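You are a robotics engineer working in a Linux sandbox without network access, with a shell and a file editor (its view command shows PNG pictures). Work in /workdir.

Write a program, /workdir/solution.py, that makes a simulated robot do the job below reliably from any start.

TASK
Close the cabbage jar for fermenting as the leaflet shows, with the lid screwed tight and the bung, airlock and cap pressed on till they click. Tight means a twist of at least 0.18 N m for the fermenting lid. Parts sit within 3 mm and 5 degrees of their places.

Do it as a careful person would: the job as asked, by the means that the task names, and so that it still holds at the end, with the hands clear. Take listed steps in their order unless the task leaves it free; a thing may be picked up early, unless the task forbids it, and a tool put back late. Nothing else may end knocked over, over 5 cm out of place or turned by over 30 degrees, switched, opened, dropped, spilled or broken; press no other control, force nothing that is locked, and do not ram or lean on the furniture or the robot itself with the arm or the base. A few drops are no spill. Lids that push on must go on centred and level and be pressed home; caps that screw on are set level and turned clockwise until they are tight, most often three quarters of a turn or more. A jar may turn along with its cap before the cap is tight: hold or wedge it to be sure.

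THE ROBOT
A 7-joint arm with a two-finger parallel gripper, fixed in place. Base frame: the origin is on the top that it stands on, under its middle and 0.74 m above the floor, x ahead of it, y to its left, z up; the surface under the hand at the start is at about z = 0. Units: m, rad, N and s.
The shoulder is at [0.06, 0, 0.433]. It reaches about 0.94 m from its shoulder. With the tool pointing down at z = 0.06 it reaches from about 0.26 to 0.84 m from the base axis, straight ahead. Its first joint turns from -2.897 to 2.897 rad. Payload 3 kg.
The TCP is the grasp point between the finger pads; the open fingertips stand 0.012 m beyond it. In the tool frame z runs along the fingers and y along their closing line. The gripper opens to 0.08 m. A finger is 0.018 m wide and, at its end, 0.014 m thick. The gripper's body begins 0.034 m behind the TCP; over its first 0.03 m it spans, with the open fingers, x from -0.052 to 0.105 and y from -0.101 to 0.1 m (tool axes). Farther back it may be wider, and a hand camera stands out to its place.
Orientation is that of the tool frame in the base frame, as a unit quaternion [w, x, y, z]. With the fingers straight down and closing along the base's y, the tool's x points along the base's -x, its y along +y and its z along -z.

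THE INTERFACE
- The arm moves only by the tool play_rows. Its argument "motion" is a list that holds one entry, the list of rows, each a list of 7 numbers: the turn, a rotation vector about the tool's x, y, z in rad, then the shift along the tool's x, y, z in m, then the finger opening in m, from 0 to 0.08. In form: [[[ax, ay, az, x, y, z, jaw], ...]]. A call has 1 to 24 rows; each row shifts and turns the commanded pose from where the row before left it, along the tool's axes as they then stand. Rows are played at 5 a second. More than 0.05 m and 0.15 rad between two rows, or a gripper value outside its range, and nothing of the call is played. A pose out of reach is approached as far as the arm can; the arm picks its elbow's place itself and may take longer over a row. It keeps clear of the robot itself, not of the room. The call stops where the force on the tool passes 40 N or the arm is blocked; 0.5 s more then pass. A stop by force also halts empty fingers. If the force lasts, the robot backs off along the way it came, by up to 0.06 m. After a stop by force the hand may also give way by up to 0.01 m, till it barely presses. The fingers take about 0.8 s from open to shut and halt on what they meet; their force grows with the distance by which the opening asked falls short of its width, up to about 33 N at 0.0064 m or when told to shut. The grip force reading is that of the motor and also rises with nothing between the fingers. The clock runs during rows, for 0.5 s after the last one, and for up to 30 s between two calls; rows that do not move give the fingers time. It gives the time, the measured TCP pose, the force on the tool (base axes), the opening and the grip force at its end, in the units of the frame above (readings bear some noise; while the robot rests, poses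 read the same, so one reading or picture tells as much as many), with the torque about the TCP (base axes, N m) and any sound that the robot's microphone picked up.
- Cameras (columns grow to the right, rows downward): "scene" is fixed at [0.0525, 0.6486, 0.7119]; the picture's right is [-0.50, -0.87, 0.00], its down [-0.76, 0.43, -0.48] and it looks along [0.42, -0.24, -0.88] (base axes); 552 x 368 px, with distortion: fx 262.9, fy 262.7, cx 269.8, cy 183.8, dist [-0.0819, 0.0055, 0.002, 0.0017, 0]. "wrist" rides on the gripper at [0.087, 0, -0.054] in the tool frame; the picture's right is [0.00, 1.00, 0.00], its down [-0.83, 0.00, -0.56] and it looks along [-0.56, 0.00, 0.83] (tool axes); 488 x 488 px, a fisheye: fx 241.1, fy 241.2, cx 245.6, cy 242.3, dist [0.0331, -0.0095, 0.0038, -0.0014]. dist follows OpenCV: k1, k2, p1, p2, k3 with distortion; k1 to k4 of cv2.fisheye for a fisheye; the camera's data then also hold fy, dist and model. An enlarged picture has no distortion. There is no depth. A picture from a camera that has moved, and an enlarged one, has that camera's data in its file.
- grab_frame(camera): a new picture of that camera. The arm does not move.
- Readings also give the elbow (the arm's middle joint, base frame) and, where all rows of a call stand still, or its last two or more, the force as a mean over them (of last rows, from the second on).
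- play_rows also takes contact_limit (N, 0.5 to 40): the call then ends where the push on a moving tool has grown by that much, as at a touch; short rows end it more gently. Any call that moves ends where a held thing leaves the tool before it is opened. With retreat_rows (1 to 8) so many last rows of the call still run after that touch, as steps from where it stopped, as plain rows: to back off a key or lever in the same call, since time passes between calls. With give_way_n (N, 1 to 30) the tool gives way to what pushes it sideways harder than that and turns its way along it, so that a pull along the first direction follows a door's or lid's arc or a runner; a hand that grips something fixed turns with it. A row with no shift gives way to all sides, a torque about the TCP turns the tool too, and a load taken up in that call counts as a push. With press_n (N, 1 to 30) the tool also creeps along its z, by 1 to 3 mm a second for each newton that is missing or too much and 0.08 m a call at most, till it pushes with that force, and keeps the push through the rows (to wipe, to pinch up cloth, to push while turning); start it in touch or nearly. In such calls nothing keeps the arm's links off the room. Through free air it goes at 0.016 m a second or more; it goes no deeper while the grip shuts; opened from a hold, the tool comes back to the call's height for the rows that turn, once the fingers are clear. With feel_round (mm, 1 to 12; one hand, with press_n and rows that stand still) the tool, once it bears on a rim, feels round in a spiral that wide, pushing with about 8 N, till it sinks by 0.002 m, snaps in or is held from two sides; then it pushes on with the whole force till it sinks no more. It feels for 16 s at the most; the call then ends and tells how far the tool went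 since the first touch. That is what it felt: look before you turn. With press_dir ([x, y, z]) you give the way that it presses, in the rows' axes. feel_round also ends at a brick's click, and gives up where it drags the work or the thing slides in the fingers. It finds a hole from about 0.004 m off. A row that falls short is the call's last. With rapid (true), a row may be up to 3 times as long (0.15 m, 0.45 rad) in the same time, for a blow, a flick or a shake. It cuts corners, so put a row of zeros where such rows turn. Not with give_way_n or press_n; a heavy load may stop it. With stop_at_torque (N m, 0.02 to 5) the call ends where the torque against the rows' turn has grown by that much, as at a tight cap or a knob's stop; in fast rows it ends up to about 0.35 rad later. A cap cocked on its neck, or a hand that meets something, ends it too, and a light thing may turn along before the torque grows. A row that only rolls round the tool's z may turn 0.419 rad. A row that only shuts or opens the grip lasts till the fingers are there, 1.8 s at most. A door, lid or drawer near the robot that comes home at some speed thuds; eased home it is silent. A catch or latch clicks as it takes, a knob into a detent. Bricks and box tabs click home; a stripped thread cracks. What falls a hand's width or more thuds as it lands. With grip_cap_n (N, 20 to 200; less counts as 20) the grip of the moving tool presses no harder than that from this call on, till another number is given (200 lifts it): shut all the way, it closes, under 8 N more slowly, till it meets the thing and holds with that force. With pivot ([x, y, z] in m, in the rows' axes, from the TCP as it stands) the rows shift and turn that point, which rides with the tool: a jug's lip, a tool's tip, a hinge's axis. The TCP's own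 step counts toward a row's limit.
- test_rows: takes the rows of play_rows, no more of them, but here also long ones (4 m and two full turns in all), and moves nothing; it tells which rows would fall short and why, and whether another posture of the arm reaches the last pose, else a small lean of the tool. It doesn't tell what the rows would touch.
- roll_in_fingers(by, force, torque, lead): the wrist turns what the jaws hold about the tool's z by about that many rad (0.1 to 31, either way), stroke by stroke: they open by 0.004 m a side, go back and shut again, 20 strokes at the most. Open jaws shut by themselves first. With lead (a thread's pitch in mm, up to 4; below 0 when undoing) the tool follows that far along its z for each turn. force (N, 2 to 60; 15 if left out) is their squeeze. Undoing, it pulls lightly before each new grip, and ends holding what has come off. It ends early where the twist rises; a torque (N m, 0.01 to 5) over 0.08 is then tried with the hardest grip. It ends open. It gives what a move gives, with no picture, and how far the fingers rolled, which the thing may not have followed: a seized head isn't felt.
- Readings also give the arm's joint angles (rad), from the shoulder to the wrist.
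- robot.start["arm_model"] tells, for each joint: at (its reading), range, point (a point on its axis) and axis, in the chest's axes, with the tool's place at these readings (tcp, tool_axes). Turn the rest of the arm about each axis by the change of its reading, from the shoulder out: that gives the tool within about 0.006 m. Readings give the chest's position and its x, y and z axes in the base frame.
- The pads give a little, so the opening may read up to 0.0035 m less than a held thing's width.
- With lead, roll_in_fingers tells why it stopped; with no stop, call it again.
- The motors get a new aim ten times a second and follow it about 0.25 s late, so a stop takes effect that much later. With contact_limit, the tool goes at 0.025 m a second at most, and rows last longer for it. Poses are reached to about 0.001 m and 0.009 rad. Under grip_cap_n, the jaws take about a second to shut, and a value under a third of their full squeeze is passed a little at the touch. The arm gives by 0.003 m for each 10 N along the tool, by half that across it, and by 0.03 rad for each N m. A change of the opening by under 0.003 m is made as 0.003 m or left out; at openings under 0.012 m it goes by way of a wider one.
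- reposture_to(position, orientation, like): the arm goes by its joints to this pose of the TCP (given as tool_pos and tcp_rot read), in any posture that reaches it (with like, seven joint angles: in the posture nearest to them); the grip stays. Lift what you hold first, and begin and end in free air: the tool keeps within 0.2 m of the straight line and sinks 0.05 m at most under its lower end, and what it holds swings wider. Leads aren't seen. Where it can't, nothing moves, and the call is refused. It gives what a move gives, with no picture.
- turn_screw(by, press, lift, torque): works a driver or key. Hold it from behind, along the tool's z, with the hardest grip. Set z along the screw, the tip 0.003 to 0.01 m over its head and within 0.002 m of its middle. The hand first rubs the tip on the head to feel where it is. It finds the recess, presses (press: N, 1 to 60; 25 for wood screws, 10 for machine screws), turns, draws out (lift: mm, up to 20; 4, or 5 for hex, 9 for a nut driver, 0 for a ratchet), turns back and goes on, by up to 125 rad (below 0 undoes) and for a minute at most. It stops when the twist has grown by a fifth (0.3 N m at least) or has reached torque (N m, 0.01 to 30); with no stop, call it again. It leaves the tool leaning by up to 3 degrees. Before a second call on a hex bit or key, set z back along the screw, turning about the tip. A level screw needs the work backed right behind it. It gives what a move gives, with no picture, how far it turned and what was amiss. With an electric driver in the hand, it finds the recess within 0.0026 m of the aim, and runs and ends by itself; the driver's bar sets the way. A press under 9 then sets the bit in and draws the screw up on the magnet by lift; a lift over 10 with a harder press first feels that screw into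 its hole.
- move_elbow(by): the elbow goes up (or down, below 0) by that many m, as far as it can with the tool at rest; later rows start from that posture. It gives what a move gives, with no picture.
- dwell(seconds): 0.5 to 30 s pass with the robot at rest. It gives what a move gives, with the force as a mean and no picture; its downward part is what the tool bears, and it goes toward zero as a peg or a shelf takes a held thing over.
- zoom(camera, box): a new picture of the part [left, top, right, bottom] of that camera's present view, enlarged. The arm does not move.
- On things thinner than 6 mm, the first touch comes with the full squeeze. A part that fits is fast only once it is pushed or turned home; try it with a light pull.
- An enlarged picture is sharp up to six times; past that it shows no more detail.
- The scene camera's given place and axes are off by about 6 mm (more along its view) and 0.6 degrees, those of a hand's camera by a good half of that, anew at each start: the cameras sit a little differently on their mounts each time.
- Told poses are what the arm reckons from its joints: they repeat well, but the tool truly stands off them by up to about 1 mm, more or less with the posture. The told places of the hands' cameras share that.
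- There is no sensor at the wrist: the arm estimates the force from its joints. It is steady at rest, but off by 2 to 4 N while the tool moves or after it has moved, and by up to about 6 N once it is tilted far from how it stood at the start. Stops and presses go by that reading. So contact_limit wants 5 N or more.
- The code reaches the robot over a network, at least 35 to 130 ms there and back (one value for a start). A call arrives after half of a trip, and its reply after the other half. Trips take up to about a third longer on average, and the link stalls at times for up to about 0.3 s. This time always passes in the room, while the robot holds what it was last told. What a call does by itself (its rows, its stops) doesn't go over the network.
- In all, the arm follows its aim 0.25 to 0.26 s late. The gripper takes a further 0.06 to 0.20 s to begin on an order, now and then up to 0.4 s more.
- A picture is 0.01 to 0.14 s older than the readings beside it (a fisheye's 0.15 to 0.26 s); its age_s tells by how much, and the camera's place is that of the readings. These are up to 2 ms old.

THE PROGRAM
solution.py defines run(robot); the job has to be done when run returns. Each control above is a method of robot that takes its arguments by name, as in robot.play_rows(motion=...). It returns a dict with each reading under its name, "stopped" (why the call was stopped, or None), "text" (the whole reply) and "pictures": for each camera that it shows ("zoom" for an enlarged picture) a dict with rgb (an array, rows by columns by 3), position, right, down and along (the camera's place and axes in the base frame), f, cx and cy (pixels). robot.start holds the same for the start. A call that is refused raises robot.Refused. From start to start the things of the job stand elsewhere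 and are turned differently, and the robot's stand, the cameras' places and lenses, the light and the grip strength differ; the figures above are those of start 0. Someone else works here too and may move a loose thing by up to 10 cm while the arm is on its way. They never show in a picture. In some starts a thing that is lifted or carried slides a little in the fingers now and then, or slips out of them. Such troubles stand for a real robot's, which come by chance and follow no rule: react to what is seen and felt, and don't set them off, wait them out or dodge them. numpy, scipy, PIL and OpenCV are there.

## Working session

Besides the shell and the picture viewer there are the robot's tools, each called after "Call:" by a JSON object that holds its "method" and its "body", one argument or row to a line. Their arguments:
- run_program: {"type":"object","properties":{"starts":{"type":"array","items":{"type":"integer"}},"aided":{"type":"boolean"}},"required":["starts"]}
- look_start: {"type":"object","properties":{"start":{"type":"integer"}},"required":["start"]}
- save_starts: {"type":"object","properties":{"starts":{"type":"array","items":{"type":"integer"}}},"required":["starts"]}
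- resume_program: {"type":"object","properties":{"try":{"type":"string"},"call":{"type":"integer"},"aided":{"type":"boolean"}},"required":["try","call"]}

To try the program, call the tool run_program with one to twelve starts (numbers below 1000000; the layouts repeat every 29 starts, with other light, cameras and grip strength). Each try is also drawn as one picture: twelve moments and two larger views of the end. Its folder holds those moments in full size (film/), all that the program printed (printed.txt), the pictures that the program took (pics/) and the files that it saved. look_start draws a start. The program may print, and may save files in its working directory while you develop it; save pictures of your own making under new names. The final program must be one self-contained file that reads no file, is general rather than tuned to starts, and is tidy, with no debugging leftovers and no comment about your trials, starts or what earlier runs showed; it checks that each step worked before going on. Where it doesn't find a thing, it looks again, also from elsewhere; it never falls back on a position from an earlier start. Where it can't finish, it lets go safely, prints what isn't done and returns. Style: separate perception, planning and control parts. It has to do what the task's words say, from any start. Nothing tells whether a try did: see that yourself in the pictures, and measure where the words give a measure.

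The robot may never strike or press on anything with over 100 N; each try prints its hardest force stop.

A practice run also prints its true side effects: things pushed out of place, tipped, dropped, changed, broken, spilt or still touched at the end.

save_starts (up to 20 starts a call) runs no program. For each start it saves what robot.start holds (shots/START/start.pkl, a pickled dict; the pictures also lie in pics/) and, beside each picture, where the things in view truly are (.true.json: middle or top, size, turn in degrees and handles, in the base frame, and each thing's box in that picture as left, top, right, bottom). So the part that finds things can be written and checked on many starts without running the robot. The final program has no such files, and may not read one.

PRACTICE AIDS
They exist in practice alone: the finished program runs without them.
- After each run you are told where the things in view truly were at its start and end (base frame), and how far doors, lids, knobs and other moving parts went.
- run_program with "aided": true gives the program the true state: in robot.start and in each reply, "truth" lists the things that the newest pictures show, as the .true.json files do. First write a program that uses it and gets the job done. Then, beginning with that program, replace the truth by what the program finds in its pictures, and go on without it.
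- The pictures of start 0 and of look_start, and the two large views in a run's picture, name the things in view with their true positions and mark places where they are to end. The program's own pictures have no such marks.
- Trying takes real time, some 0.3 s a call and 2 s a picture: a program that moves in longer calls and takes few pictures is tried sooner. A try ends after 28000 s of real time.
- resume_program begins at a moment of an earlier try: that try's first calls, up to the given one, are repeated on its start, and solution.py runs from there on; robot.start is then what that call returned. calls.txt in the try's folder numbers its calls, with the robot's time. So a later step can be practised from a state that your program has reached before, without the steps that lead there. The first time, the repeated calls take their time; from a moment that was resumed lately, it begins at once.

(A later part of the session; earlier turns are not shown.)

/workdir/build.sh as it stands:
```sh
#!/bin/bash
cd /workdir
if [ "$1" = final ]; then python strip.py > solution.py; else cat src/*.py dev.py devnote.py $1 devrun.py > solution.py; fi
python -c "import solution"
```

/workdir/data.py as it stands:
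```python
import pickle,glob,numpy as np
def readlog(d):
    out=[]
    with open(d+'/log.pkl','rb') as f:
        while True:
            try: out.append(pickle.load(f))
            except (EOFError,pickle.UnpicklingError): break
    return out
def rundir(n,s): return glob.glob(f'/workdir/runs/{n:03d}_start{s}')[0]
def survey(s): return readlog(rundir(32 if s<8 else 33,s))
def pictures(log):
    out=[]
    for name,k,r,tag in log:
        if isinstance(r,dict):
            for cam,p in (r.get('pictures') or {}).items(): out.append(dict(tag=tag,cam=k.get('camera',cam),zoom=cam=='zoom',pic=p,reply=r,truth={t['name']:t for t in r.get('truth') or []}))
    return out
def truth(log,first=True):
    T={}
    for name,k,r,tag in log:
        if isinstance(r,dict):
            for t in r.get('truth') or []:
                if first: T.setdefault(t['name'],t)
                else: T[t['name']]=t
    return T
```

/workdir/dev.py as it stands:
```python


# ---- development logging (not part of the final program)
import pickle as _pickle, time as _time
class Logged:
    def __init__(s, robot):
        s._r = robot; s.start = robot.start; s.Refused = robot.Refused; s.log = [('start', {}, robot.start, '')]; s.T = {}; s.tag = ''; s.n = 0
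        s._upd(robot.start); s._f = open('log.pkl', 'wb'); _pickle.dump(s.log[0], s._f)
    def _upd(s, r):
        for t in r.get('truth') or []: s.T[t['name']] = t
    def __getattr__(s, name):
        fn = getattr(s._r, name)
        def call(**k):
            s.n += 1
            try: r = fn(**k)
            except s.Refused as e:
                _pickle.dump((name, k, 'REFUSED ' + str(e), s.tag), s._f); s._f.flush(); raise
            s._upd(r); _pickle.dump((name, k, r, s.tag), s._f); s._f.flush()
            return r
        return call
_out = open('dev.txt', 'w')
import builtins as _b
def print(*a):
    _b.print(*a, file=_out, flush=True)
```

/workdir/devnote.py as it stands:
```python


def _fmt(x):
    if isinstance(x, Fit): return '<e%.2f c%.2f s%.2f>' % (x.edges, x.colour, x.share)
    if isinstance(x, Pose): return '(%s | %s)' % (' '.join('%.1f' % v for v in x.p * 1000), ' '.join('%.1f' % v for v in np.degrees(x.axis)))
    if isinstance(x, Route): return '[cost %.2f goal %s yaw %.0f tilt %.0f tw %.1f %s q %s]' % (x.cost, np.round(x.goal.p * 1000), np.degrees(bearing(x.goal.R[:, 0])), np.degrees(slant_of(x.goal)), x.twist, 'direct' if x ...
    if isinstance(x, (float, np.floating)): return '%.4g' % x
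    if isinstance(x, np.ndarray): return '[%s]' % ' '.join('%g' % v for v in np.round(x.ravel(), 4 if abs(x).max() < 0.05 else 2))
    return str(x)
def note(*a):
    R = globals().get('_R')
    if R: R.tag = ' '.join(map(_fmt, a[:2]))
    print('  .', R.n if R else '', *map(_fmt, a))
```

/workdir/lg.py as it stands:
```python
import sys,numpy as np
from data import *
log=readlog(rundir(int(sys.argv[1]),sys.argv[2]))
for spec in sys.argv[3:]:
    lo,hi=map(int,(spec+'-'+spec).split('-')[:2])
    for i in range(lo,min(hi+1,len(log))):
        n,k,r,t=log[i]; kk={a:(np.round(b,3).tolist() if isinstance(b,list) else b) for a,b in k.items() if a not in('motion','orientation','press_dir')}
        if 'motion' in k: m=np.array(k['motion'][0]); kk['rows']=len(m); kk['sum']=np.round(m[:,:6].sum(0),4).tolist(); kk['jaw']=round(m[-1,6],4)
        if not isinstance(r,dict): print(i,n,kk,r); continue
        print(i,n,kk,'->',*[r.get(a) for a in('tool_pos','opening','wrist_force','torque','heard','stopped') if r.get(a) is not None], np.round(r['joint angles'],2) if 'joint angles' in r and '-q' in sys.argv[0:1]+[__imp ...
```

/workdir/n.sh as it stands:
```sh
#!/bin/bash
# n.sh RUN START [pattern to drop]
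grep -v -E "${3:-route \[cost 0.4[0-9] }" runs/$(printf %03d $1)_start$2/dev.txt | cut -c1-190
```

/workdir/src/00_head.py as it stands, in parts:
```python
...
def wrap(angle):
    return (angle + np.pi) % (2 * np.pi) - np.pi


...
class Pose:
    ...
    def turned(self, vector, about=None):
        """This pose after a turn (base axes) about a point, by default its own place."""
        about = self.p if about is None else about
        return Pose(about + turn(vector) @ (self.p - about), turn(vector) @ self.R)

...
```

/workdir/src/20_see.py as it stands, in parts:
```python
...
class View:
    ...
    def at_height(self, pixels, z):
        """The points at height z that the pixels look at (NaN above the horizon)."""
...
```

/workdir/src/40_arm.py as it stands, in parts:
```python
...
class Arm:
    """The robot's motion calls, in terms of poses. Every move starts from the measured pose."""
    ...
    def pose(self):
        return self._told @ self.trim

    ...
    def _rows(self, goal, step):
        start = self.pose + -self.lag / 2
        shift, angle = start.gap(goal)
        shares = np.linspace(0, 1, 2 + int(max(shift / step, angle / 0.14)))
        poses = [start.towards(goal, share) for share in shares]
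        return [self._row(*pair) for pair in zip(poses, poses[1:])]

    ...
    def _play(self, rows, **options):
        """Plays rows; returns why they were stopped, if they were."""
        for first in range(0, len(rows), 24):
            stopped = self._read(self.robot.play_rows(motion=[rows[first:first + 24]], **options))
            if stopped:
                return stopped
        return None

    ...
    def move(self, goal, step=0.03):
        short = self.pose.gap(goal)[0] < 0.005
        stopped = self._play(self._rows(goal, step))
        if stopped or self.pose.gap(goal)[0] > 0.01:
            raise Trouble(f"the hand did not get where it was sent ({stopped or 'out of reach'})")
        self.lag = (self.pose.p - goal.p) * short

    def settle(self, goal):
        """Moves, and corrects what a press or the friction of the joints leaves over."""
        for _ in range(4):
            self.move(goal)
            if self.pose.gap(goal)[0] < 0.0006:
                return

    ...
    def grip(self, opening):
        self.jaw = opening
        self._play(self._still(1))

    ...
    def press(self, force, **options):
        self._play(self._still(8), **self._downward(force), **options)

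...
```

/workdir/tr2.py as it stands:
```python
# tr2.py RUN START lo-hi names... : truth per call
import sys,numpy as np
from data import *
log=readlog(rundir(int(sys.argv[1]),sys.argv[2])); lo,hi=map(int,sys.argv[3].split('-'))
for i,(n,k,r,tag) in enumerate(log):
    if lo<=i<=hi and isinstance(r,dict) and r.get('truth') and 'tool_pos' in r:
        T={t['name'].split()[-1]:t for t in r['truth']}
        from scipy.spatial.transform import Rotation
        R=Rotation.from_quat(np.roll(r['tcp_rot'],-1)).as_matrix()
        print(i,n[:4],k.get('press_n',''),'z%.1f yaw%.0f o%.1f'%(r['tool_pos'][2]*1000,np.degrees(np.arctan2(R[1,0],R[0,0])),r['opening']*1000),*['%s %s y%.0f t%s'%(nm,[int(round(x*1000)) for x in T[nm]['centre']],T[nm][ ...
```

Call:
{"method": "resume_program", "body": {
  "try": "046_start4",
  "call": 153,
  "aided": true
}}

```text
start 4: the program ran to its end; ended at 232 s after 6 calls; force stops 0; side effects: kr lid is still touched; picture: runs/049_start4/film.png
truly, at the start (base frame, m): follower disc middle [0.312, 0.397, 0.025], turned -127.0 degrees; stoneware weight middle [0.206, 0.416, 0.02], turned -167.0 degrees; rim seal middle [0.292, 0.666, 0.006], turned 39.0 degrees; airlock bell middle [0.32, 0.06, 0.016], turned 1.0 degrees; fermenting lid middle [0.33, 0.526, 0.021], turned 24.0 degrees; rubber bung middle [0.103, 0.226, 0.011], turned -61.0 degrees; airlock middle [0.248, 0.08, 0.017], turned -173.0 degrees; airlock cap middle [0.404, -0.149, 0.008], turned -80.0 degrees; cabbage jar middle [0.255, 0.26, 0.079], turned -90.0 degrees
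truly, at the end (base frame, m): follower disc middle [0.252, 0.259, 0.12], turned -116.0 degrees; airlock bell middle [0.32, 0.06, 0.016], turned 1.0 degrees; fermenting lid middle [0.255, 0.26, 0.159], turned -99.0 degrees; rubber bung middle [0.103, 0.226, 0.011], turned -61.0 degrees; airlock cap middle [0.404, -0.149, 0.008], turned -80.0 degrees; cabbage jar middle [0.255, 0.26, 0.08], turned -96.0 degrees; leaflet middle [0.552, 0.347, 0.133], turned -86.0 degrees; drying block middle [0.24, -0.07, 0.011], turned -90.0 degrees
```

```bash
cd /workdir; cat runs/049_start4/dev.txt | cut -c1-220
```

```text
  . 1 same [-0.8 0.9 -16.5] [-2.9, 3.0, 2.2] seal [255, 261, 146] y-74 t0 lid [255, 261, 159] y-99 t0 jar [255, 260, 80] y-96 t0 None
  . 2 dwell [-0.7 0.6 -16.6] [-4.8, 1.9, 5.8] seal [255, 261, 146] y-73 t0 lid [255, 261, 159] y-99 t0 jar [255, 260, 80] y-96 t0 None
  . 3 dwell [-0.7 0.4 -16.6] [0.9, 0.5, -3.1] seal [255, 261, 146] y-73 t0 lid [255, 261, 159] y-99 t0 jar [255, 260, 80] y-96 t0 None
  . 4 dwell [-0.9 0.3 -16.6] [-3.3, 0.3, 1.3] seal [255, 260, 146] y-73 t0 lid [255, 260, 159] y-99 t0 jar [255, 260, 80] y-96 t0 None
  . 5 up [-0.8 0.3 -16.6] [0.0, -1.8, -11.5] seal [255, 260, 146] y-73 t0 lid [255, 260, 159] y-99 t0 jar [255, 260, 80] y-96 t0 None
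  . 6 up [-0.8 0.2 -16.5] [0.9, -0.3, -17.0] seal [255, 260, 146] y-73 t0 lid [255, 260, 159] y-99 t0 jar [255, 260, 80] y-96 t0 None
  . 6 cpu 0.0318
```

```bash
cd /workdir; python tr2.py 46 5 189-226 lid jar disc weight | cut -c1-200; python tr2.py 46 2 229-238 bung lid jar disc weight | cut -c1-220;  python lg.py 46 2 234-236 | cut -c1-250
```

```text
189 play  z194.4 yaw105 o44.4 lid [109, -400, 174] y-41 t0 jar [110, -400, 79] y135 t0 disc [109, -400, 119] y97 t0 weight [110, -400, 119] y-70 t0 
190 play  z178.7 yaw105 o44.4 lid [110, -400, 158] y-41 t0 jar [110, -400, 79] y135 t0 disc [109, -400, 119] y97 t0 weight [110, -400, 119] y-70 t0 
191 play 6 z176.9 yaw-32 o44.4 lid [109, -400, 157] y-178 t0 jar [110, -400, 79] y135 t0 disc [109, -400, 120] y97 t0 weight [110, -401, 119] y-71 t0 
192 play 6 z176.9 yaw-38 o44.4 lid [109, -400, 157] y176 t0 jar [110, -400, 79] y135 t0 disc [109, -400, 120] y97 t0 weight [110, -401, 119] y-71 t0 
193 play  z176.7 yaw-38 o60.3 lid [110, -400, 156] y176 t0 jar [110, -400, 79] y135 t0 disc [109, -400, 119] y97 t0 weight [110, -401, 119] y-71 t0 
194 play  z179.0 yaw105 o60.3 lid [110, -400, 156] y176 t0 jar [110, -400, 79] y135 t0 disc [109, -400, 119] y97 t0 weight [110, -401, 119] y-71 t0 
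195 play  z175.6 yaw105 o60.3 lid [110, -400, 156] y176 t0 jar [110, -400, 79] y135 t0 disc [109, -400, 119] y97 t0 weight [110, -401, 119] y-71 t0 
196 play  z176.9 yaw105 o60.3 lid [110, -400, 156] y176 t0 jar [110, -400, 79] y135 t0 disc [109, -400, 119] y97 t0 weight [110, -401, 119] y-71 t0 
197 play  z176.8 yaw104 o43.5 lid [110, -400, 156] y177 t0 jar [110, -400, 79] y135 t0 disc [109, -400, 119] y97 t0 weight [110, -401, 119] y-71 t0 
198 play 6 z173.6 yaw-33 o43.2 lid [110, -400, 155] y41 t0 jar [110, -400, 79] y134 t0 disc [110, -400, 120] y96 t0 weight [110, -401, 119] y-71 t0 
199 play 6 z173.6 yaw-38 o43.2 lid [110, -400, 155] y36 t0 jar [110, -400, 79] y134 t0 disc [110, -400, 120] y96 t0 weight [110, -401, 119] y-71 t0 
200 play  z173.4 yaw-38 o60.3 lid [110, -400, 154] y35 t0 jar [110, -400, 79] y134 t0 disc [110, -400, 119] y96 t0 weight [110, -401, 119] y-71 t0 
201 play  z175.2 yaw105 o60.3 lid [110, -400, 154] y35 t0 jar [110, -400, 79] y134 t0 disc [110, -400, 119] y96 t0 weight [110, -401, 119] y-71 t0 
202 play  z173.0 yaw105 o60.3 lid [110, -400, 154] y35 t0 jar [110, -400, 79] y134 t0 disc [110, -400, 119] y96 t0 weight [110, -401, 119] y-71 t0 
203 play  z173.2 yaw105 o60.3 lid [110, -400, 154] y35 t0 jar [110, -400, 79] y134 t0 disc [110, -400, 119] y96 t0 weight [110, -401, 119] y-71 t0 
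204 play  z173.3 yaw105 o43.7 lid [109, -400, 155] y35 t0 jar [109, -400, 79] y134 t0 disc [107, -401, 120] y96 t0 weight [108, -402, 119] y-71 t0 
205 play 6 z171.4 yaw-32 o43.7 lid [110, -400, 153] y-102 t0 jar [110, -400, 79] y134 t0 disc [108, -401, 119] y96 t0 weight [108, -402, 119] y-71 t0 
206 play 6 z171.4 yaw-38 o43.7 lid [110, -400, 152] y-108 t0 jar [110, -400, 79] y134 t0 disc [108, -401, 119] y96 t0 weight [108, -402, 119] y-71 t0 
207 play  z171.3 yaw-38 o59.8 lid [110, -400, 152] y-108 t0 jar [110, -400, 79] y134 t0 disc [108, -401, 119] y96 t0 weight [108, -402, 119] y-71 t0 
208 play  z173.0 yaw105 o59.8 lid [110, -400, 152] y-108 t0 jar [110, -400, 79] y134 t0 disc [108, -401, 119] y96 t0 weight [108, -402, 119] y-71 t0 
209 play  z170.6 yaw105 o59.8 lid [110, -400, 152] y-108 t0 jar [110, -400, 79] y134 t0 disc [108, -401, 119] y96 t0 weight [108, -402, 119] y-71 t0 
210 play  z170.3 yaw105 o59.8 lid [110, -400, 152] y-108 t0 jar [110, -400, 79] y134 t0 disc [108, -401, 119] y96 t0 weight [108, -402, 119] y-71 t0 
211 play  z171.1 yaw105 o59.8 lid [110, -400, 152] y-108 t0 jar [110, -400, 79] y134 t0 disc [108, -401, 119] y96 t0 weight [108, -402, 119] y-71 t0 
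212 play  z170.9 yaw105 o44.4 lid [109, -400, 152] y-108 t0 jar [109, -400, 79] y134 t0 disc [107, -401, 119] y96 t0 weight [108, -402, 119] y-71 t0 
213 play 6 z169.3 yaw-17 o44.4 lid [110, -400, 151] y134 t0 jar [110, -400, 79] y137 t0 disc [107, -401, 119] y99 t0 weight [108, -402, 119] y-68 t0 
214 play  z169.3 yaw-17 o60.5 lid [110, -400, 151] y134 t0 jar [110, -400, 79] y137 t0 disc [107, -401, 119] y99 t0 weight [108, -402, 119] y-68 t0 
215 play  z173.7 yaw105 o60.5 lid [110, -400, 151] y134 t0 jar [110, -400, 79] y137 t0 disc [107, -401, 119] y99 t0 weight [108, -402, 119] y-68 t0 
216 play  z169.7 yaw105 o60.5 lid [110, -400, 151] y134 t0 jar [110, -400, 79] y137 t0 disc [107, -401, 119] y99 t0 weight [108, -402, 119] y-68 t0 
217 play  z169.7 yaw104 o60.5 lid [110, -400, 151] y134 t0 jar [110, -400, 79] y137 t0 disc [107, -401, 119] y99 t0 weight [108, -402, 119] y-68 t0 
218 play  z169.6 yaw105 o60.5 lid [110, -400, 151] y134 t0 jar [110, -400, 79] y137 t0 disc [107, -401, 119] y99 t0 weight [108, -402, 119] y-68 t0 
219 play  z169.5 yaw105 o44.4 lid [110, -400, 151] y134 t0 jar [110, -400, 79] y137 t0 disc [107, -401, 119] y99 t0 weight [108, -402, 119] y-68 t0 
220 play 6 z168.1 yaw84 o43.2 lid [109, -400, 151] y130 t0 jar [109, -400, 79] y133 t0 disc [107, -401, 119] y95 t0 weight [107, -401, 119] y-73 t0 
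221 play  z168.0 yaw84 o60.3 lid [109, -400, 151] y130 t0 jar [109, -400, 79] y133 t0 disc [107, -401, 119] y95 t0 weight [107, -401, 119] y-72 t0 
222 play  z172.5 yaw105 o60.3 lid [109, -400, 151] y130 t0 jar [109, -400, 79] y133 t0 disc [107, -401, 119] y95 t0 weight [107, -401, 119] y-72 t0 
223 play  z168.2 yaw105 o60.3 lid [109, -400, 151] y130 t0 jar [109, -400, 79] y133 t0 disc [107, -401, 119] y95 t0 weight [107, -401, 119] y-72 t0 
224 play  z168.2 yaw105 o44.4 lid [109, -400, 151] y130 t0 jar [109, -400, 79] y133 t0 disc [107, -401, 119] y95 t0 weight [107, -401, 119] y-72 t0 
225 play 6 z168.0 yaw100 o44.4 lid [110, -400, 151] y127 t0 jar [110, -400, 79] y130 t0 disc [107, -400, 119] y92 t0 weight [108, -401, 119] y-76 t0 
226 play  z168.0 yaw101 o56.4 lid [110, -400, 151] y127 t0 jar [110, -400, 79] y130 t0 disc [107, -400, 119] y92 t0 weight [108, -401, 119] y-76 t0 
229 dwel  z214.7 yaw30 o22.3 bung [363, 4, 198] y-84 t0 lid [364, 4, 151] y-14 t0 jar [364, 4, 79] y-140 t0 disc [365, 3, 119] y67 t0 weight [366, 2, 119] y57 t0 
231 play  z210.4 yaw30 o22.3 bung [366, 4, 193] y-84 t0 lid [364, 4, 151] y-14 t0 jar [364, 4, 79] y-140 t0 disc [365, 3, 119] y67 t0 weight [366, 2, 119] y57 t0 
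232 play  z208.1 yaw30 o22.3 bung [366, 3, 191] y-84 t0 lid [364, 4, 151] y-14 t0 jar [364, 4, 79] y-140 t0 disc [365, 3, 119] y67 t0 weight [366, 2, 119] y57 t0 
233 play  z204.5 yaw30 o22.3 bung [366, 3, 188] y-84 t0 lid [364, 4, 151] y-14 t0 jar [364, 4, 79] y-140 t0 disc [365, 3, 119] y67 t0 weight [366, 2, 119] y57 t0 
234 play  z202.5 yaw30 o22.3 bung [366, 3, 186] y-84 t0 lid [364, 4, 151] y-14 t0 jar [364, 4, 79] y-140 t0 disc [365, 3, 119] y67 t0 weight [366, 2, 119] y57 t0 
235 play  z199.1 yaw30 o22.3 bung [365, 3, 182] y-84 t2 lid [364, 3, 151] y-9 t0 jar [364, 3, 79] y-134 t0 disc [368, 3, 119] y68 t0 weight [368, 2, 119] y57 t0 
236 play  z215.1 yaw30 o22.3 bung [365, 4, 198] y-84 t2 lid [364, 3, 151] y-9 t0 jar [364, 3, 79] y-134 t0 disc [368, 3, 119] y68 t0 weight [368, 2, 119] y57 t0 
237 dwel  z215.0 yaw30 o22.3 bung [365, 4, 198] y-84 t2 lid [364, 3, 151] y-9 t0 jar [364, 3, 79] y-134 t0 disc [368, 3, 119] y68 t0 weight [368, 2, 119] y57 t0 
234 play_rows {'rows': 1, 'sum': [0.0, 0.0, -0.0, 0.0006, -0.0002, 0.0024], 'jaw': np.float64(0.0)} -> [0.366, 0.004, 0.2025] 0.0223 [-1.7, -0.1, -1.1] [-0.03, -0.05, 0.12]  
235 play_rows {'contact_limit': 6, 'rows': 2, 'sum': [0.0, 0.0, -0.0, 0.003, -0.0003, 0.0117], 'jaw': np.float64(0.0)} -> [0.3655, 0.0043, 0.1991] 0.0223 [-2.9, 0.8, 1.2] [-0.26, 0.02, 0.0] stopped in row 2: the force on the tool changed by as much a
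236 play_rows {'rows': 2, 'sum': [0.0, 0.0, 0.0, -0.004, 0.0, -0.0154], 'jaw': np.float64(0.0)} -> [0.3658, 0.0047, 0.2151] 0.0223 [-2.1, -0.2, -0.8] [-0.28, -0.22, -0.23]  
```

```bash
cd /workdir; cat > xs.py <<'EOF'

def _shower(robot, arm, names):
    p0 = arm.pose
    def show(*tag):
        T = {k.split()[-1]: v for k, v in robot.T.items()}
        note(*tag, (arm.pose.p - p0.p) * 1000, 'o%.1f' % (arm.opening * 1000), arm.reading['wrist_force'], *['%s %s y%.0f t%s' % (k, [round(x * 1000) for x in T[k]['centre']], T[k]['yaw'], T[k]['tilt']) for k in names if k in T], arm.reading.get('heard') or '')
    return show
EOF
cat > x7.py <<'EOF'

def run(robot):
    arm = Arm(robot); arm.jaw = 0.0
    p0 = arm.pose
    show = _shower(robot, arm, ('bung', 'lid', 'jar', 'disc'))
    arm.move(p0 + np.array([-0.0015, 0, 0.002])); show('centred')
    arm.grip(0.0232); show('light')
    goal = p0 + np.array([-0.0015, 0, 0])
    for k in range(1, 9):
        arm.move(goal + -Z * 0.001 * k); show(k)
        if abs(arm.reading['wrist_force'][2]) > 7: break
    arm.grip(0.0); show('hard')
    for f in (8, 12, 16, 20, 25, 30):
        arm.press(f); show('press', f)
        if arm.clicked: break
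EOF
./build.sh "xs.py x7.py"
```

```text
(no output)
```

Call:
{"method": "resume_program", "body": {
  "try": "046_start2",
  "call": 234,
  "aided": true
}}

```text
start 2: the program ran to its end; ended at 389 s after 17 calls; force stops 0; side effects: kr bung is still touched; picture: runs/050_start2/film.png
truly, at the start (base frame, m): follower disc middle [0.267, 0.198, 0.025], turned 116.0 degrees; stoneware weight middle [0.461, 0.13, 0.02], turned 91.0 degrees; rim seal middle [0.508, 0.396, 0.006], turned 141.0 degrees; airlock bell middle [0.236, 0.061, 0.016], turned 141.0 degrees; fermenting lid middle [0.684, 0.139, 0.021], turned 58.0 degrees; rubber bung middle [0.404, -0.094, 0.011], turned -161.0 degrees; airlock middle [0.449, -0.117, 0.017], turned 62.0 degrees; airlock cap middle [0.239, -0.223, 0.008], turned -160.0 degrees; cabbage jar middle [0.364, 0.004, 0.079], turned -135.0 degrees; leaflet middle [0.65, -0.168, 0.133], turned -130.0 degrees
truly, at the end (base frame, m): follower disc middle [0.365, 0.003, 0.119], turned 67.0 degrees; stoneware weight middle [0.366, 0.002, 0.119], turned 57.0 degrees; airlock bell middle [0.236, 0.061, 0.016], turned 141.0 degrees; fermenting lid middle [0.364, 0.004, 0.151], turned -14.0 degrees; rubber bung middle [0.365, 0.003, 0.173], turned -83.0 degrees; airlock middle [0.449, -0.117, 0.017], turned 62.0 degrees; airlock cap middle [0.239, -0.223, 0.008], turned -160.0 degrees; cabbage jar middle [0.364, 0.004, 0.079], turned -140.0 degrees; leaflet middle [0.65, -0.168, 0.133], turned -130.0 degrees; drying block middle [0.12, -0.219, 0.011], turned -135.0 degrees
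```

```bash
cd /workdir; cat runs/050_start2/dev.txt | cut -c1-220
```

```text
  . 1 centred [-1.8 -0.3 1.3] o22.3 [-1.5, -0.2, -0.2] bung [364, 3, 187] y-84 t0 lid [364, 4, 151] y-14 t0 jar [364, 4, 79] y-140 t0 disc [365, 3, 119] y67 t0 
  . 2 light [-1.5 0 1.8] o23.5 [-1.4, 0.1, 0.6] bung [364, 4, 173] y-82 t0 lid [364, 4, 151] y-14 t0 jar [364, 4, 79] y-140 t0 disc [365, 3, 119] y67 t0 
  . 3 1 [-1.4 0.2 -0.6] o23.5 [-1.2, 0.0, 1.2] bung [364, 4, 173] y-82 t0 lid [364, 4, 151] y-14 t0 jar [364, 4, 79] y-140 t0 disc [365, 3, 119] y67 t0 
  . 4 2 [-1.6 0.1 -2.7] o23.5 [-0.4, -0.4, 0.6] bung [364, 4, 173] y-82 t0 lid [364, 4, 151] y-14 t0 jar [364, 4, 79] y-140 t0 disc [365, 3, 119] y67 t0 
  . 5 3 [-1.6 0 -3.4] o23.5 [-1.0, -0.2, 0.6] bung [364, 4, 173] y-82 t0 lid [364, 4, 151] y-14 t0 jar [364, 4, 79] y-140 t0 disc [365, 3, 119] y67 t0 
  . 6 4 [-1.5 0.1 -3.2] o23.5 [-1.1, -0.2, 0.5] bung [364, 4, 173] y-82 t0 lid [364, 4, 151] y-14 t0 jar [364, 4, 79] y-140 t0 disc [365, 3, 119] y67 t0 
  . 7 5 [-1.4 0.2 -5.1] o23.5 [-0.9, 0.2, 0.5] bung [364, 4, 173] y-82 t0 lid [364, 4, 151] y-14 t0 jar [364, 4, 79] y-140 t0 disc [365, 3, 119] y67 t0 
  . 8 6 [-1.5 0.1 -6.3] o23.5 [-1.2, 0.2, 0.0] bung [364, 4, 173] y-82 t0 lid [364, 4, 151] y-14 t0 jar [364, 4, 79] y-140 t0 disc [365, 3, 119] y67 t0 
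  . 9 7 [-1.2 0.3 -7.2] o23.5 [-1.0, 0.2, 0.3] bung [364, 4, 173] y-82 t0 lid [364, 4, 151] y-14 t0 jar [364, 4, 79] y-140 t0 disc [365, 3, 119] y67 t0 
  . 10 8 [-2 -0.6 -8.3] o23.5 [-1.2, 0.1, -0.3] bung [364, 3, 173] y-82 t0 lid [364, 4, 151] y-14 t0 jar [364, 4, 79] y-140 t0 disc [365, 3, 119] y67 t0 
  . 11 hard [-1.9 -0.6 -8.3] o22.1 [-1.2, 0.1, -0.2] bung [364, 3, 173] y-83 t0 lid [364, 4, 151] y-14 t0 jar [364, 4, 79] y-140 t0 disc [365, 3, 119] y67 t0 
  . 12 press 8 [-1.8 -0.6 -8.3] o22.1 [-3.5, -0.2, 6.4] bung [364, 3, 173] y-83 t0 lid [364, 4, 151] y-14 t0 jar [364, 4, 79] y-140 t0 disc [365, 3, 119] y67 t0 
  . 13 press 12 [-1.7 -0.6 -8.3] o22.1 [-4.8, -0.3, 9.6] bung [365, 3, 173] y-83 t0 lid [364, 4, 151] y-14 t0 jar [364, 4, 79] y-140 t0 disc [365, 3, 119] y67 t0 
  . 14 press 16 [-1.6 -0.6 -8.3] o22.1 [-7.1, -0.9, 16.8] bung [365, 3, 173] y-83 t0 lid [364, 4, 151] y-14 t0 jar [364, 4, 79] y-140 t0 disc [365, 3, 119] y67 t0 
  . 15 press 20 [-1.5 -0.6 -8.4] o22.1 [-8.3, -0.4, 19.8] bung [365, 3, 173] y-83 t0 lid [364, 4, 151] y-14 t0 jar [364, 4, 79] y-140 t0 disc [365, 3, 119] y67 t0 
  . 16 press 25 [-1.5 -0.6 -8.4] o22.1 [-10.3, -1.3, 26.1] bung [365, 3, 173] y-83 t0 lid [364, 4, 151] y-14 t0 jar [364, 4, 79] y-140 t0 disc [365, 3, 119] y67 t0 
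  . 17 press 30 [-1.4 -0.6 -8.8] o22.1 [-11.5, -1.5, 29.0] bung [365, 3, 173] y-83 t0 lid [364, 4, 151] y-14 t0 jar [364, 4, 79] y-140 t0 disc [365, 3, 119] y67 t0 
  . 17 cpu 0.04733
```

```bash
cd /workdir; cat > x7.py <<'EOF'

def run(robot):
    arm = Arm(robot); arm.jaw = 0.0
    p0 = arm.pose
    show = _shower(robot, arm, ('bung', 'lid', 'jar', 'disc'))
    goal = (p0 + np.array([-0.0015, 0, 0])).turned(-Z * np.radians(8))
    arm.move(goal + Z * 0.003); arm.settle(goal); show('centred')
    for k in range(1, 5):
        arm.move(goal + -Z * 0.001 * k); show(k)
    arm.grip(0.0232); show('light')
    arm.grip(0.031); show('open')
    arm.grip(0.0); show('hard')
    for f in (8, 12, 16, 20, 25, 30):
        arm.press(f); show('press', f)
        if arm.clicked: break
EOF
./build.sh "xs.py x7.py"
```

```text
(no output)
```

Call:
{"method": "resume_program", "body": {
  "try": "046_start2",
  "call": 234,
  "aided": true
}}

```text
start 2: the program ran to its end; ended at 387 s after 15 calls; force stops 0; side effects: kr bung is still touched; picture: runs/051_start2/film.png
truly, at the start (base frame, m): follower disc middle [0.267, 0.198, 0.025], turned 116.0 degrees; stoneware weight middle [0.461, 0.13, 0.02], turned 91.0 degrees; rim seal middle [0.508, 0.396, 0.006], turned 141.0 degrees; airlock bell middle [0.236, 0.061, 0.016], turned 141.0 degrees; fermenting lid middle [0.684, 0.139, 0.021], turned 58.0 degrees; rubber bung middle [0.404, -0.094, 0.011], turned -161.0 degrees; airlock middle [0.449, -0.117, 0.017], turned 62.0 degrees; airlock cap middle [0.239, -0.223, 0.008], turned -160.0 degrees; cabbage jar middle [0.364, 0.004, 0.079], turned -135.0 degrees; leaflet middle [0.65, -0.168, 0.133], turned -130.0 degrees
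truly, at the end (base frame, m): follower disc middle [0.365, 0.003, 0.119], turned 67.0 degrees; stoneware weight middle [0.366, 0.002, 0.119], turned 57.0 degrees; airlock bell middle [0.236, 0.061, 0.016], turned 141.0 degrees; fermenting lid middle [0.364, 0.004, 0.151], turned -14.0 degrees; rubber bung middle [0.365, 0.004, 0.181], turned -106.0 degrees; airlock middle [0.449, -0.117, 0.017], turned 62.0 degrees; airlock cap middle [0.239, -0.223, 0.008], turned -160.0 degrees; cabbage jar middle [0.364, 0.004, 0.079], turned -140.0 degrees; leaflet middle [0.65, -0.168, 0.133], turned -130.0 degrees; drying block middle [0.12, -0.219, 0.011], turned -135.0 degrees
```

```bash
cd /workdir; cat runs/051_start2/dev.txt | cut -c1-220
```

```text
  . 2 centred [-1.2 0.4 0.2] o22.3 [-1.4, 1.4, -0.9] bung [365, 4, 186] y-92 t0 lid [364, 4, 151] y-14 t0 jar [364, 4, 79] y-140 t0 disc [365, 3, 119] y67 t0 
  . 3 1 [-2.1 -0.6 -0.9] o22.3 [-1.6, 0.9, -0.8] bung [364, 3, 185] y-92 t0 lid [364, 4, 151] y-14 t0 jar [364, 4, 79] y-140 t0 disc [365, 3, 119] y67 t0 
  . 4 2 [-1 0.5 -2.6] o22.3 [-1.7, 1.3, -1.3] bung [365, 4, 183] y-92 t0 lid [364, 4, 151] y-14 t0 jar [364, 4, 79] y-140 t0 disc [365, 3, 119] y67 t0 
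  . 5 3 [-1.9 -0.4 -2.7] o22.3 [-1.5, 1.1, -0.8] bung [364, 3, 183] y-92 t0 lid [364, 4, 151] y-14 t0 jar [364, 4, 79] y-140 t0 disc [365, 3, 119] y67 t0 
  . 6 4 [-1.9 -0.3 -3.1] o22.3 [-3.5, 0.5, 1.7] bung [364, 3, 182] y-92 t0 lid [364, 4, 151] y-14 t0 jar [364, 4, 79] y-140 t0 disc [365, 2, 119] y67 t0 
  . 7 light [-1.3 -0.3 -4.1] o21.9 [-1.7, -0.3, 0.8] bung [362, 2, 183] y-87 t74 lid [364, 4, 151] y-14 t0 jar [364, 4, 79] y-140 t0 disc [365, 3, 119] y67 t0 
  . 8 open [-1.4 -0.3 -4.2] o30.8 [-2.5, 0.0, -0.8] bung [365, 4, 180] y-107 t60 lid [364, 4, 151] y-14 t0 jar [364, 4, 79] y-140 t0 disc [365, 3, 119] y67 t0 
  . 9 hard [-1.3 -0.4 -4.1] o21.4 [-2.5, -0.4, -0.8] bung [364, 3, 181] y-106 t64 lid [364, 4, 151] y-14 t0 jar [364, 4, 79] y-140 t0 disc [365, 3, 119] y67 t0 
  . 10 press 8 [-0.7 0.2 -4.2] o21.4 [-2.5, -2.2, 7.7] bung [365, 3, 181] y-106 t64 lid [364, 4, 151] y-14 t0 jar [364, 4, 79] y-140 t0 disc [365, 3, 119] y67 t0 
  . 11 press 12 [-0.7 0.2 -4.2] o21.4 [-2.9, -0.8, 10.9] bung [365, 4, 181] y-106 t64 lid [364, 4, 151] y-14 t0 jar [364, 4, 79] y-140 t0 disc [365, 3, 119] y67 t0 
  . 12 press 16 [-0.7 0.3 -4.3] o21.4 [-4.9, -1.0, 17.3] bung [365, 4, 181] y-106 t64 lid [364, 4, 151] y-14 t0 jar [364, 4, 79] y-140 t0 disc [365, 3, 119] y67 t0 
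  . 13 press 20 [-0.7 0.4 -4.3] o21.4 [-6.0, -1.2, 20.9] bung [365, 4, 181] y-106 t64 lid [364, 4, 151] y-14 t0 jar [364, 4, 79] y-140 t0 disc [365, 3, 119] y67 t0 
  . 14 press 25 [-0.6 0.2 -4.3] o21.4 [-8.8, 0.5, 24.8] bung [365, 4, 181] y-106 t64 lid [364, 4, 151] y-14 t0 jar [364, 4, 79] y-140 t0 disc [365, 3, 119] y67 t0 
  . 15 press 30 [-0.6 0.4 -4.3] o21.2 [-8.9, -1.6, 30.5] bung [365, 4, 181] y-106 t64 lid [364, 4, 151] y-14 t0 jar [364, 4, 79] y-140 t0 disc [365, 3, 119] y67 t0 
  . 15 cpu 0.04123
```

```bash
cd /workdir; cat > x7.py <<'EOF'

def run(robot):
    arm = Arm(robot); arm.jaw = 0.0
    p0 = arm.pose
    show = _shower(robot, arm, ('bung', 'lid', 'jar', 'disc'))
    for dx in (-0.0015, 0.0):
      for deg in (2, 6, 12, 20, 30, 38):
        goal = (p0 + np.array([dx, 0, 0])).turned(-Z * np.radians(deg))
        arm.move(goal + Z * 0.003); arm.settle(goal)
        arm._play(arm._rows(goal + -Z * 0.0118, 0.0005), contact_limit=5); show(dx, deg)
        arm.move(arm.pose.at_height(p0.p[2] + 0.003), step=0.002)
    goal = (p0 + np.array([-0.0015, 0, 0])).turned(-Z * np.radians(18))
    arm.move(goal + Z * 0.003); arm.settle(goal)
    arm._play(arm._rows(goal + -Z * 0.0118, 0.0005), contact_limit=5); show('last')
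    for f in (8, 12, 16, 20, 25, 30):
        arm.press(f); show('press', f)
        if arm.clicked: break
EOF
./build.sh "xs.py x7.py"
```

```text
(no output)
```

Call:
{"method": "resume_program", "body": {
  "try": "046_start2",
  "call": 234,
  "aided": true
}}

```text
start 2: the program ran to its end; ended at 456 s after 64 calls; force stops 0; side effects: kr bung is still touched; picture: runs/052_start2/film.png
truly, at the start (base frame, m): follower disc middle [0.267, 0.198, 0.025], turned 116.0 degrees; stoneware weight middle [0.461, 0.13, 0.02], turned 91.0 degrees; rim seal middle [0.508, 0.396, 0.006], turned 141.0 degrees; airlock bell middle [0.236, 0.061, 0.016], turned 141.0 degrees; fermenting lid middle [0.684, 0.139, 0.021], turned 58.0 degrees; rubber bung middle [0.404, -0.094, 0.011], turned -161.0 degrees; airlock middle [0.449, -0.117, 0.017], turned 62.0 degrees; airlock cap middle [0.239, -0.223, 0.008], turned -160.0 degrees; cabbage jar middle [0.364, 0.004, 0.079], turned -135.0 degrees; leaflet middle [0.65, -0.168, 0.133], turned -130.0 degrees
truly, at the end (base frame, m): follower disc middle [0.361, 0.001, 0.119], turned 72.0 degrees; stoneware weight middle [0.361, 0.0, 0.119], turned 62.0 degrees; airlock bell middle [0.236, 0.061, 0.016], turned 141.0 degrees; fermenting lid middle [0.364, 0.003, 0.151], turned -12.0 degrees; rubber bung middle [0.364, 0.004, 0.173], turned -99.0 degrees; airlock middle [0.449, -0.117, 0.017], turned 62.0 degrees; airlock cap middle [0.239, -0.223, 0.008], turned -160.0 degrees; cabbage jar middle [0.364, 0.003, 0.079], turned -138.0 degrees; leaflet middle [0.65, -0.168, 0.133], turned -130.0 degrees; drying block middle [0.12, -0.219, 0.011], turned -135.0 degrees
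```

```bash
cd /workdir; cat runs/052_start2/dev.txt | cut -c1-220
```

```text
  . 3 -0.0015 2 [-1.3 -0.1 -3.1] o22.3 [-1.1, 1.6, -1.4] bung [364, 3, 182] y-86 t0 lid [364, 3, 151] y-11 t0 jar [364, 3, 79] y-137 t0 disc [364, 1, 119] y69 t0 
  . 10 -0.0015 6 [-1.7 0.2 -3.2] o22.3 [-1.6, 0.8, 0.0] bung [364, 4, 182] y-90 t1 lid [364, 3, 151] y-11 t0 jar [364, 3, 79] y-137 t0 disc [363, 2, 119] y69 t0 
  . 15 -0.0015 12 [-1.8 0.5 -4.6] o22.3 [-1.9, 1.7, -0.3] bung [364, 4, 181] y-96 t0 lid [364, 4, 151] y-11 t0 jar [364, 4, 79] y-137 t0 disc [363, 2, 119] y69 t0 
  . 19 -0.0015 20 [-1.7 0.3 -5.1] o22.3 [-3.1, 1.5, -0.7] bung [364, 4, 181] y-104 t1 lid [364, 4, 151] y-11 t0 jar [364, 4, 79] y-137 t0 disc [363, 2, 119] y69 t0 
  . 24 -0.0015 30 [-1.4 0.1 -3.5] o22.3 [-1.8, 0.5, -1.1] bung [364, 4, 182] y-114 t1 lid [364, 4, 151] y-11 t0 jar [364, 4, 79] y-137 t0 disc [363, 2, 119] y69 t0 
  . 29 -0.0015 38 [-1.7 -0.3 -11.8] o22.3 [-1.2, -0.1, -0.1] bung [364, 4, 174] y-122 t1 lid [364, 4, 151] y-11 t0 jar [364, 4, 79] y-137 t0 disc [363, 2, 119] y69 t0 
  . 33 0 2 [0.1 0.5 -2.6] o22.3 [-2.6, 2.8, 0.3] bung [364, 3, 182] y-83 t2 lid [364, 3, 151] y-8 t0 jar [364, 3, 79] y-134 t0 disc [364, -1, 119] y74 t0 
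  . 37 0 6 [0.3 0.1 -2.5] o22.3 [-1.3, 0.2, 0.1] bung [364, 3, 182] y-87 t2 lid [364, 3, 151] y-8 t0 jar [364, 3, 79] y-134 t0 disc [364, -1, 119] y74 t0 
  . 41 0 12 [0 -0.1 -3.4] o22.3 [-2.9, 0.7, -0.2] bung [364, 3, 182] y-93 t2 lid [364, 3, 151] y-8 t0 jar [364, 3, 79] y-134 t0 disc [364, -1, 119] y74 t0 
  . 48 0 20 [0.1 -0.2 -2.6] o22.3 [-1.1, -1.6, -1.9] bung [364, 3, 182] y-101 t2 lid [364, 3, 151] y-8 t0 jar [364, 3, 79] y-134 t0 disc [364, -1, 119] y74 t0 
  . 52 0 30 [0.3 0.1 -2.3] o22.3 [-2.8, 1.7, 0.7] bung [364, 4, 183] y-111 t2 lid [364, 3, 151] y-8 t0 jar [364, 3, 79] y-134 t0 disc [364, -1, 119] y74 t0 
  . 56 0 38 [-0.2 -0.4 -2.6] o22.3 [-1.6, -0.4, -0.9] bung [364, 4, 182] y-119 t2 lid [364, 3, 151] y-13 t0 jar [364, 3, 79] y-138 t0 disc [362, 2, 119] y72 t0 
  . 60 last [-1.2 -0.1 -2.5] o22.3 [-3.0, 5.0, 0.3] bung [363, 3, 182] y-99 t1 lid [364, 4, 151] y-13 t0 jar [364, 4, 79] y-138 t0 disc [361, 1, 119] y72 t0 
  . 61 press 8 [-0.9 0 -5.3] o22.3 [-2.7, 4.0, 6.0] bung [364, 4, 180] y-99 t1 lid [364, 4, 151] y-12 t0 jar [364, 4, 79] y-138 t0 disc [361, 1, 119] y72 t0 
  . 62 press 12 [-0.9 0.1 -6.6] o22.3 [-5.1, 3.7, 12.5] bung [364, 4, 178] y-99 t1 lid [364, 3, 151] y-12 t0 jar [364, 3, 79] y-138 t0 disc [361, 1, 119] y72 t0 
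  . 63 press 16 [-1 0.4 -7.9] o22.3 [-5.3, 3.8, 15.4] bung [364, 4, 177] y-99 t1 lid [364, 3, 151] y-12 t0 jar [364, 3, 79] y-138 t0 disc [361, 1, 119] y72 t0 
  . 64 press 20 [-0.8 0 -11.3] o22.3 [-5.7, 3.9, 19.1] bung [364, 4, 173] y-99 t0 lid [364, 3, 151] y-12 t0 jar [364, 3, 79] y-138 t0 disc [361, 1, 119] y72 t0 snap
  . 64 cpu 0.196
```

```bash
cd /workdir; for s in 0 1 2 3 5; do ./n.sh 46 $s "route|correction|test_rows" | sed -n '/===== bung/,/===== airlock/p' | grep -E "gripped|lowered|light|turned|pressed|in hand|on jar|bung:" | cut -c1-130; echo; done; python - <<'EOF'
from data import *
log=readlog(rundir(46,'2'))
for i in range(216,231):
    n,k,r,t=log[i]
    if isinstance(r,dict) and 'opening' in r: print(i,n,k.get('motion',[[[0]*7]])[0][-1][6],r['tool_pos'],r['opening'],r['grasp_force'])
EOF
```

```text
  . 227 gripped bung 0.022 2.8 [-0.0003 -0.0008 0.0005]
  . 236 in hand bung <e0.76 c0.79 s0.87> shift [-1.06 0.28 0.42] turn [-0.09 0.17 0]
  . 241 lowered [-0.06 0.17 8.96] [-1.2, -1.4, 4.1] False
  . 244 in hand bung <e0.80 c0.91 s0.82> shift [-0.16 -0 0] turn [0.04 -0.54 -0]
  . 249 lowered [0.1 -0.45 0.26] [-0.6, -0.5, 0.9] False
  . 250 pressed 10 [0.95 -0.78 0.15] [-2.0, -3.6, 8.6] False
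  . 257 light grip 0.0248 5.4
  . 258 turned 0.22 [-0.23 -0.57 -0.25] [-0.3, 0.1, 0.7] 5.7 False
  . 259 turned 0.44 [0.47 -0.31 -0.15] [0.1, -0.9, 0.6] 5.2 True
  . 268 on jar bung <e0.87 c0.98 s1.00> (0.2 0.0 0.2 | 0.4 0.4 57.3)

  . 207 gripped bung 0.0218 1.8 [0.0004 0.0002 -0.0002]
  . 216 in hand bung <e0.83 c0.94 s0.77> shift [-1.11 0.22 0.31] turn [-0.08 -0.58 -0]
  . 221 lowered [0.42 -0.24 7.43] [-0.4, -0.7, -0.2] False
  . 224 in hand bung <e0.83 c0.97 s0.74> shift [-0.16 0.05 0.03] turn [-0.09 -0.01 -0]
  . 229 lowered [0.81 -0.22 8.21] [2.7, 0.3, 1.5] False
  . 232 in hand bung <e0.69 c0.88 s0.79> shift [-0.9 0.13 -0.86] turn [-0.58 -3.93 -0.02]
  . 237 lowered [0.31 -0 8.55] [0.8, 0.0, -0.1] False
  . 240 in hand bung <e0.82 c0.97 s0.76> shift [0.13 0.12 -0.08] turn [-0.36 0.02 -0.03]
  . 245 lowered [0.07 0.29 8.97] [1.4, -1.0, 2.0] False
  . 248 in hand bung <e0.71 c0.94 s0.77> shift [0.1 0.04 -0.05] turn [-0.15 0.03 -0.01]
  . 253 lowered [1.02 0.47 6.74] [2.0, 1.3, 0.4] False
  . 256 in hand bung <e0.66 c0.94 s0.77> shift [0.6 0.05 -0.38] turn [-0.04 0.16 -0]
  . 261 lowered [0.37 0.44 8.57] [1.0, -0.7, 2.3] False
  . 264 in hand bung <e0.84 c0.97 s0.74> shift [-0.82 -0.1 0.33] turn [0.26 -0.47 0.02]
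  . 269 lowered [0.64 0.26 9.48] [-0.7, 0.0, 1.8] False
  . 272 in hand bung <e0.72 c0.94 s0.77> shift [0.53 -0.02 -0.29] turn [0.03 0.25 0]
  . 277 lowered [-0.44 0.13 8.61] [1.2, 0.7, 1.1] False
  . 280 in hand bung <e0.76 c0.95 s0.77> shift [0.14 0.02 -0.16] turn [0 0.12 0]
  . 285 lowered [-1.13 0.14 9.46] [-3.9, 0.3, 4.4] False
  . 288 in hand bung <e0.74 c0.94 s0.77> shift [-0.18 -0.02 0.21] turn [0.03 0.42 0]
  . 293 lowered [0.68 0.18 1.02] [3.5, 1.3, 4.0] False
  . 294 pressed 10 [0.67 0.22 0.02] [1.8, 0.6, 8.2] False
  . 300 light grip 0.0247 6.5
  . 301 turned 0.22 [0.78 -0.15 0.42] [3.8, 1.5, -0.5] 6 False
  . 302 turned 0.44 [0.57 -0.38 0.62] [6.5, 3.5, 1.1] 5.3 True
  . 311 on jar bung <e0.82 c0.96 s1.00> (-0.3 -0.1 0.2 | 0.2 0.3 57.3)

  . 221 gripped bung 0.0216 2.5 [0.0004 -0.0004 0.0004]
  . 230 in hand bung <e0.67 c0.87 s0.80> shift [-1.02 0.11 0.9] turn [0.04 -0.35 -0.01]
  . 235 lowered [-0.19 -0.09 8.91] [-2.9, 0.8, 1.2] False
  . 238 in hand bung <e0.65 c0.89 s0.81> shift [-1.12 -0.01 0.35] turn [0.01 -2.31 -0]
  . 243 lowered [-0.44 0.22 -0.05] [-0.3, -0.7, -0.9] False
  . 244 pressed 10 [-0.09 -0.74 -0.55] [-4.1, 0.8, 8.9] False
  . 250 light grip 0.0235 0
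  . 251 turned 0.22 [-0.06 -0.23 -0.75] [-1.6, 0.1, -1.4] 38.2 False
  . 252 turned 0.44 [0.29 -0.49 -0.65] [-1.4, 1.2, -0.1] 38.3 False
  . 253 turned 0.66 [0.14 -0.93 -0.65] [-0.9, 0.3, -1.4] 37.9 False
  . 254 turned 0.88 [0.18 -1.15 -0.65] [0.6, -1.4, -1.2] 37.4 True
  . 263 on jar bung <e0.90 c0.99 s1.00> (0.4 -0.4 -0.1 | -0.7 0.8 57.3)

  . 241 gripped bung 0.0223 2.7 [0.0002 -0.0004 -0]
  . 250 in hand bung <e0.62 c0.79 s0.82> shift [-0.24 0.33 0.17] turn [-0.13 -0.2 0.02]
  . 255 lowered [-0.15 0.29 -0.04] [-0.8, 0.2, 2.6] False
  . 256 pressed 10 [-0.09 0.14 -0.13] [-3.6, -1.1, 10.8] False
  . 262 light grip 0.024 12
  . 263 turned 0.22 [-0.15 0.05 -0.13] [-3.6, -0.8, 0.9] 5.8 False
  . 264 turned 0.44 [0.7 0.15 0.86] [0.7, -2.7, 2.7] 7.2 True
  . 273 on jar bung <e0.89 c0.98 s1.00> (-0.0 -0.1 0.6 | -0.5 -0.1 57.3)

  . 246 gripped bung 0.0223 3.6 [-0.0001 -0.0001 -0.0005]
  . 270 gripped bung 0.0223 3.3 [-0.0008 0.0002 -0.0007]
bung: the hand did not get where it was sent (stopped in row 4: the held thing left the tool; the commanded pose is now the measur
  . 293 gripped bung 0.0225 4.5 [0.0003 0.0002 -0.0005]
  . 302 in hand bung <e0.68 c0.90 s0.85> shift [1.09 0.17 4.31] turn [0.09 0.59 -0]
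  . 307 lowered [0.24 -0.29 0.79] [-0.4, 2.6, 1.0] False
  . 308 pressed 10 [0.27 -0.39 0.69] [-0.8, 5.2, 9.4] False
  . 315 light grip 0.0232 0
  . 316 turned 0.22 [-0.18 0.22 0.49] [1.1, 0.7, 1.1] 0.4 False
  . 317 turned 0.44 [-0.21 0.31 0.39] [0.1, 2.3, 1.0] 0.6 False
  . 318 turned 0.66 [-0.13 -0.71 0.79] [0.6, 2.7, 0.4] 0.1 False
  . 319 turned 0.88 [-0.23 0.34 0.19] [1.9, 2.5, 1.8] 10.5 True
  . 328 on jar bung <e0.65 c0.94 s1.00> (0.1 0.2 0.2 | -0.5 0.3 57.3)

216 dwell 0 [0.4127, -0.1049, 0.0802] 0.0412 0.1
218 play_rows 0.041 [0.4103, -0.1001, 0.0593] 0.0412 0.0
219 play_rows 0.041 [0.405, -0.0948, 0.0346] 0.0412 0.1
220 play_rows 0.041 [0.4042, -0.0939, 0.0276] 0.0412 0.0
221 play_rows 0.0215 [0.4042, -0.0939, 0.0276] 0.0216 2.5
222 play_rows 0.0215 [0.4132, -0.1034, 0.0806] 0.0216 2.5
223 play_rows 0.0215 [0.4138, -0.1042, 0.344] 0.0216 2.2
224 reposture_to 0 [0.3645, 0.0037, 0.357] 0.0216 2.3
226 play_rows 0.0215 [0.3647, 0.0022, 0.237] 0.0216 2.3
227 play_rows 0.0215 [0.3642, 0.0044, 0.2143] 0.0221 4.0
228 play_rows 0.0 [0.3639, 0.0046, 0.2147] 0.0223 41.5
229 dwell 0 [0.364, 0.0046, 0.2147] 0.0223 41.5
```

```bash
cd /workdir; cat > x7.py <<'EOF'

def run(robot):
    arm = Arm(robot); arm.jaw = 0.0215
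    show = _shower(robot, arm, ('bung', 'lid', 'jar', 'disc'))
    T = lambda n: next(v for k, v in robot.T.items() if k.endswith(n))
    def place(rel, off):
        d = np.radians(wrap(np.radians(rel - (T('bung')['yaw'] - T('lid')['yaw']))) * 180 / np.pi)
        arm.move(arm.pose.turned(Z * d).at_height(arm.pose.p[2] + 0.187 - T('bung')['centre'][2]))
        for _ in range(2):
            goal = arm.pose + (np.array(T('lid')['centre']) + (off, 0, 0.036) - T('bung')['centre'])
            arm.settle(goal)
        return goal
    for rel, off in ((-72, 0), (-108, 0), (-72, 0.0015), (-85, 0.001), (-50, 0), (-50, 0.0015)):
        goal = place(rel, off); show('above', rel, off)
        arm._play(arm._rows(goal + -Z * 0.0070, 0.0005)); show('   down')
        arm.move(goal, step=0.002); show('   up')
EOF
./build.sh "xs.py x7.py"
```

```text
(no output)
```

Call:
{"method": "resume_program", "body": {
  "try": "046_start2",
  "call": 227,
  "aided": true
}}

```text
start 2: the program ran to its end; ended at 414 s after 38 calls; force stops 0; side effects: kr bung is still touched; picture: runs/053_start2/film.png
truly, at the start (base frame, m): follower disc middle [0.267, 0.198, 0.025], turned 116.0 degrees; stoneware weight middle [0.461, 0.13, 0.02], turned 91.0 degrees; rim seal middle [0.508, 0.396, 0.006], turned 141.0 degrees; airlock bell middle [0.236, 0.061, 0.016], turned 141.0 degrees; fermenting lid middle [0.684, 0.139, 0.021], turned 58.0 degrees; rubber bung middle [0.404, -0.094, 0.011], turned -161.0 degrees; airlock middle [0.449, -0.117, 0.017], turned 62.0 degrees; airlock cap middle [0.239, -0.223, 0.008], turned -160.0 degrees; cabbage jar middle [0.364, 0.004, 0.079], turned -135.0 degrees; leaflet middle [0.65, -0.168, 0.133], turned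 -130.0 degrees
truly, at the end (base frame, m): follower disc middle [0.365, 0.003, 0.119], turned 67.0 degrees; stoneware weight middle [0.366, 0.002, 0.119], turned 57.0 degrees; airlock bell middle [0.236, 0.061, 0.016], turned 141.0 degrees; fermenting lid middle [0.364, 0.004, 0.151], turned -14.0 degrees; rubber bung middle [0.365, 0.003, 0.187], turned -64.0 degrees; airlock middle [0.449, -0.117, 0.017], turned 62.0 degrees; airlock cap middle [0.239, -0.223, 0.008], turned -160.0 degrees; cabbage jar middle [0.364, 0.004, 0.079], turned -140.0 degrees; leaflet middle [0.65, -0.168, 0.133], turned -130.0 degrees; drying block middle [0.12, -0.219, 0.011], turned -135.0 degrees
```

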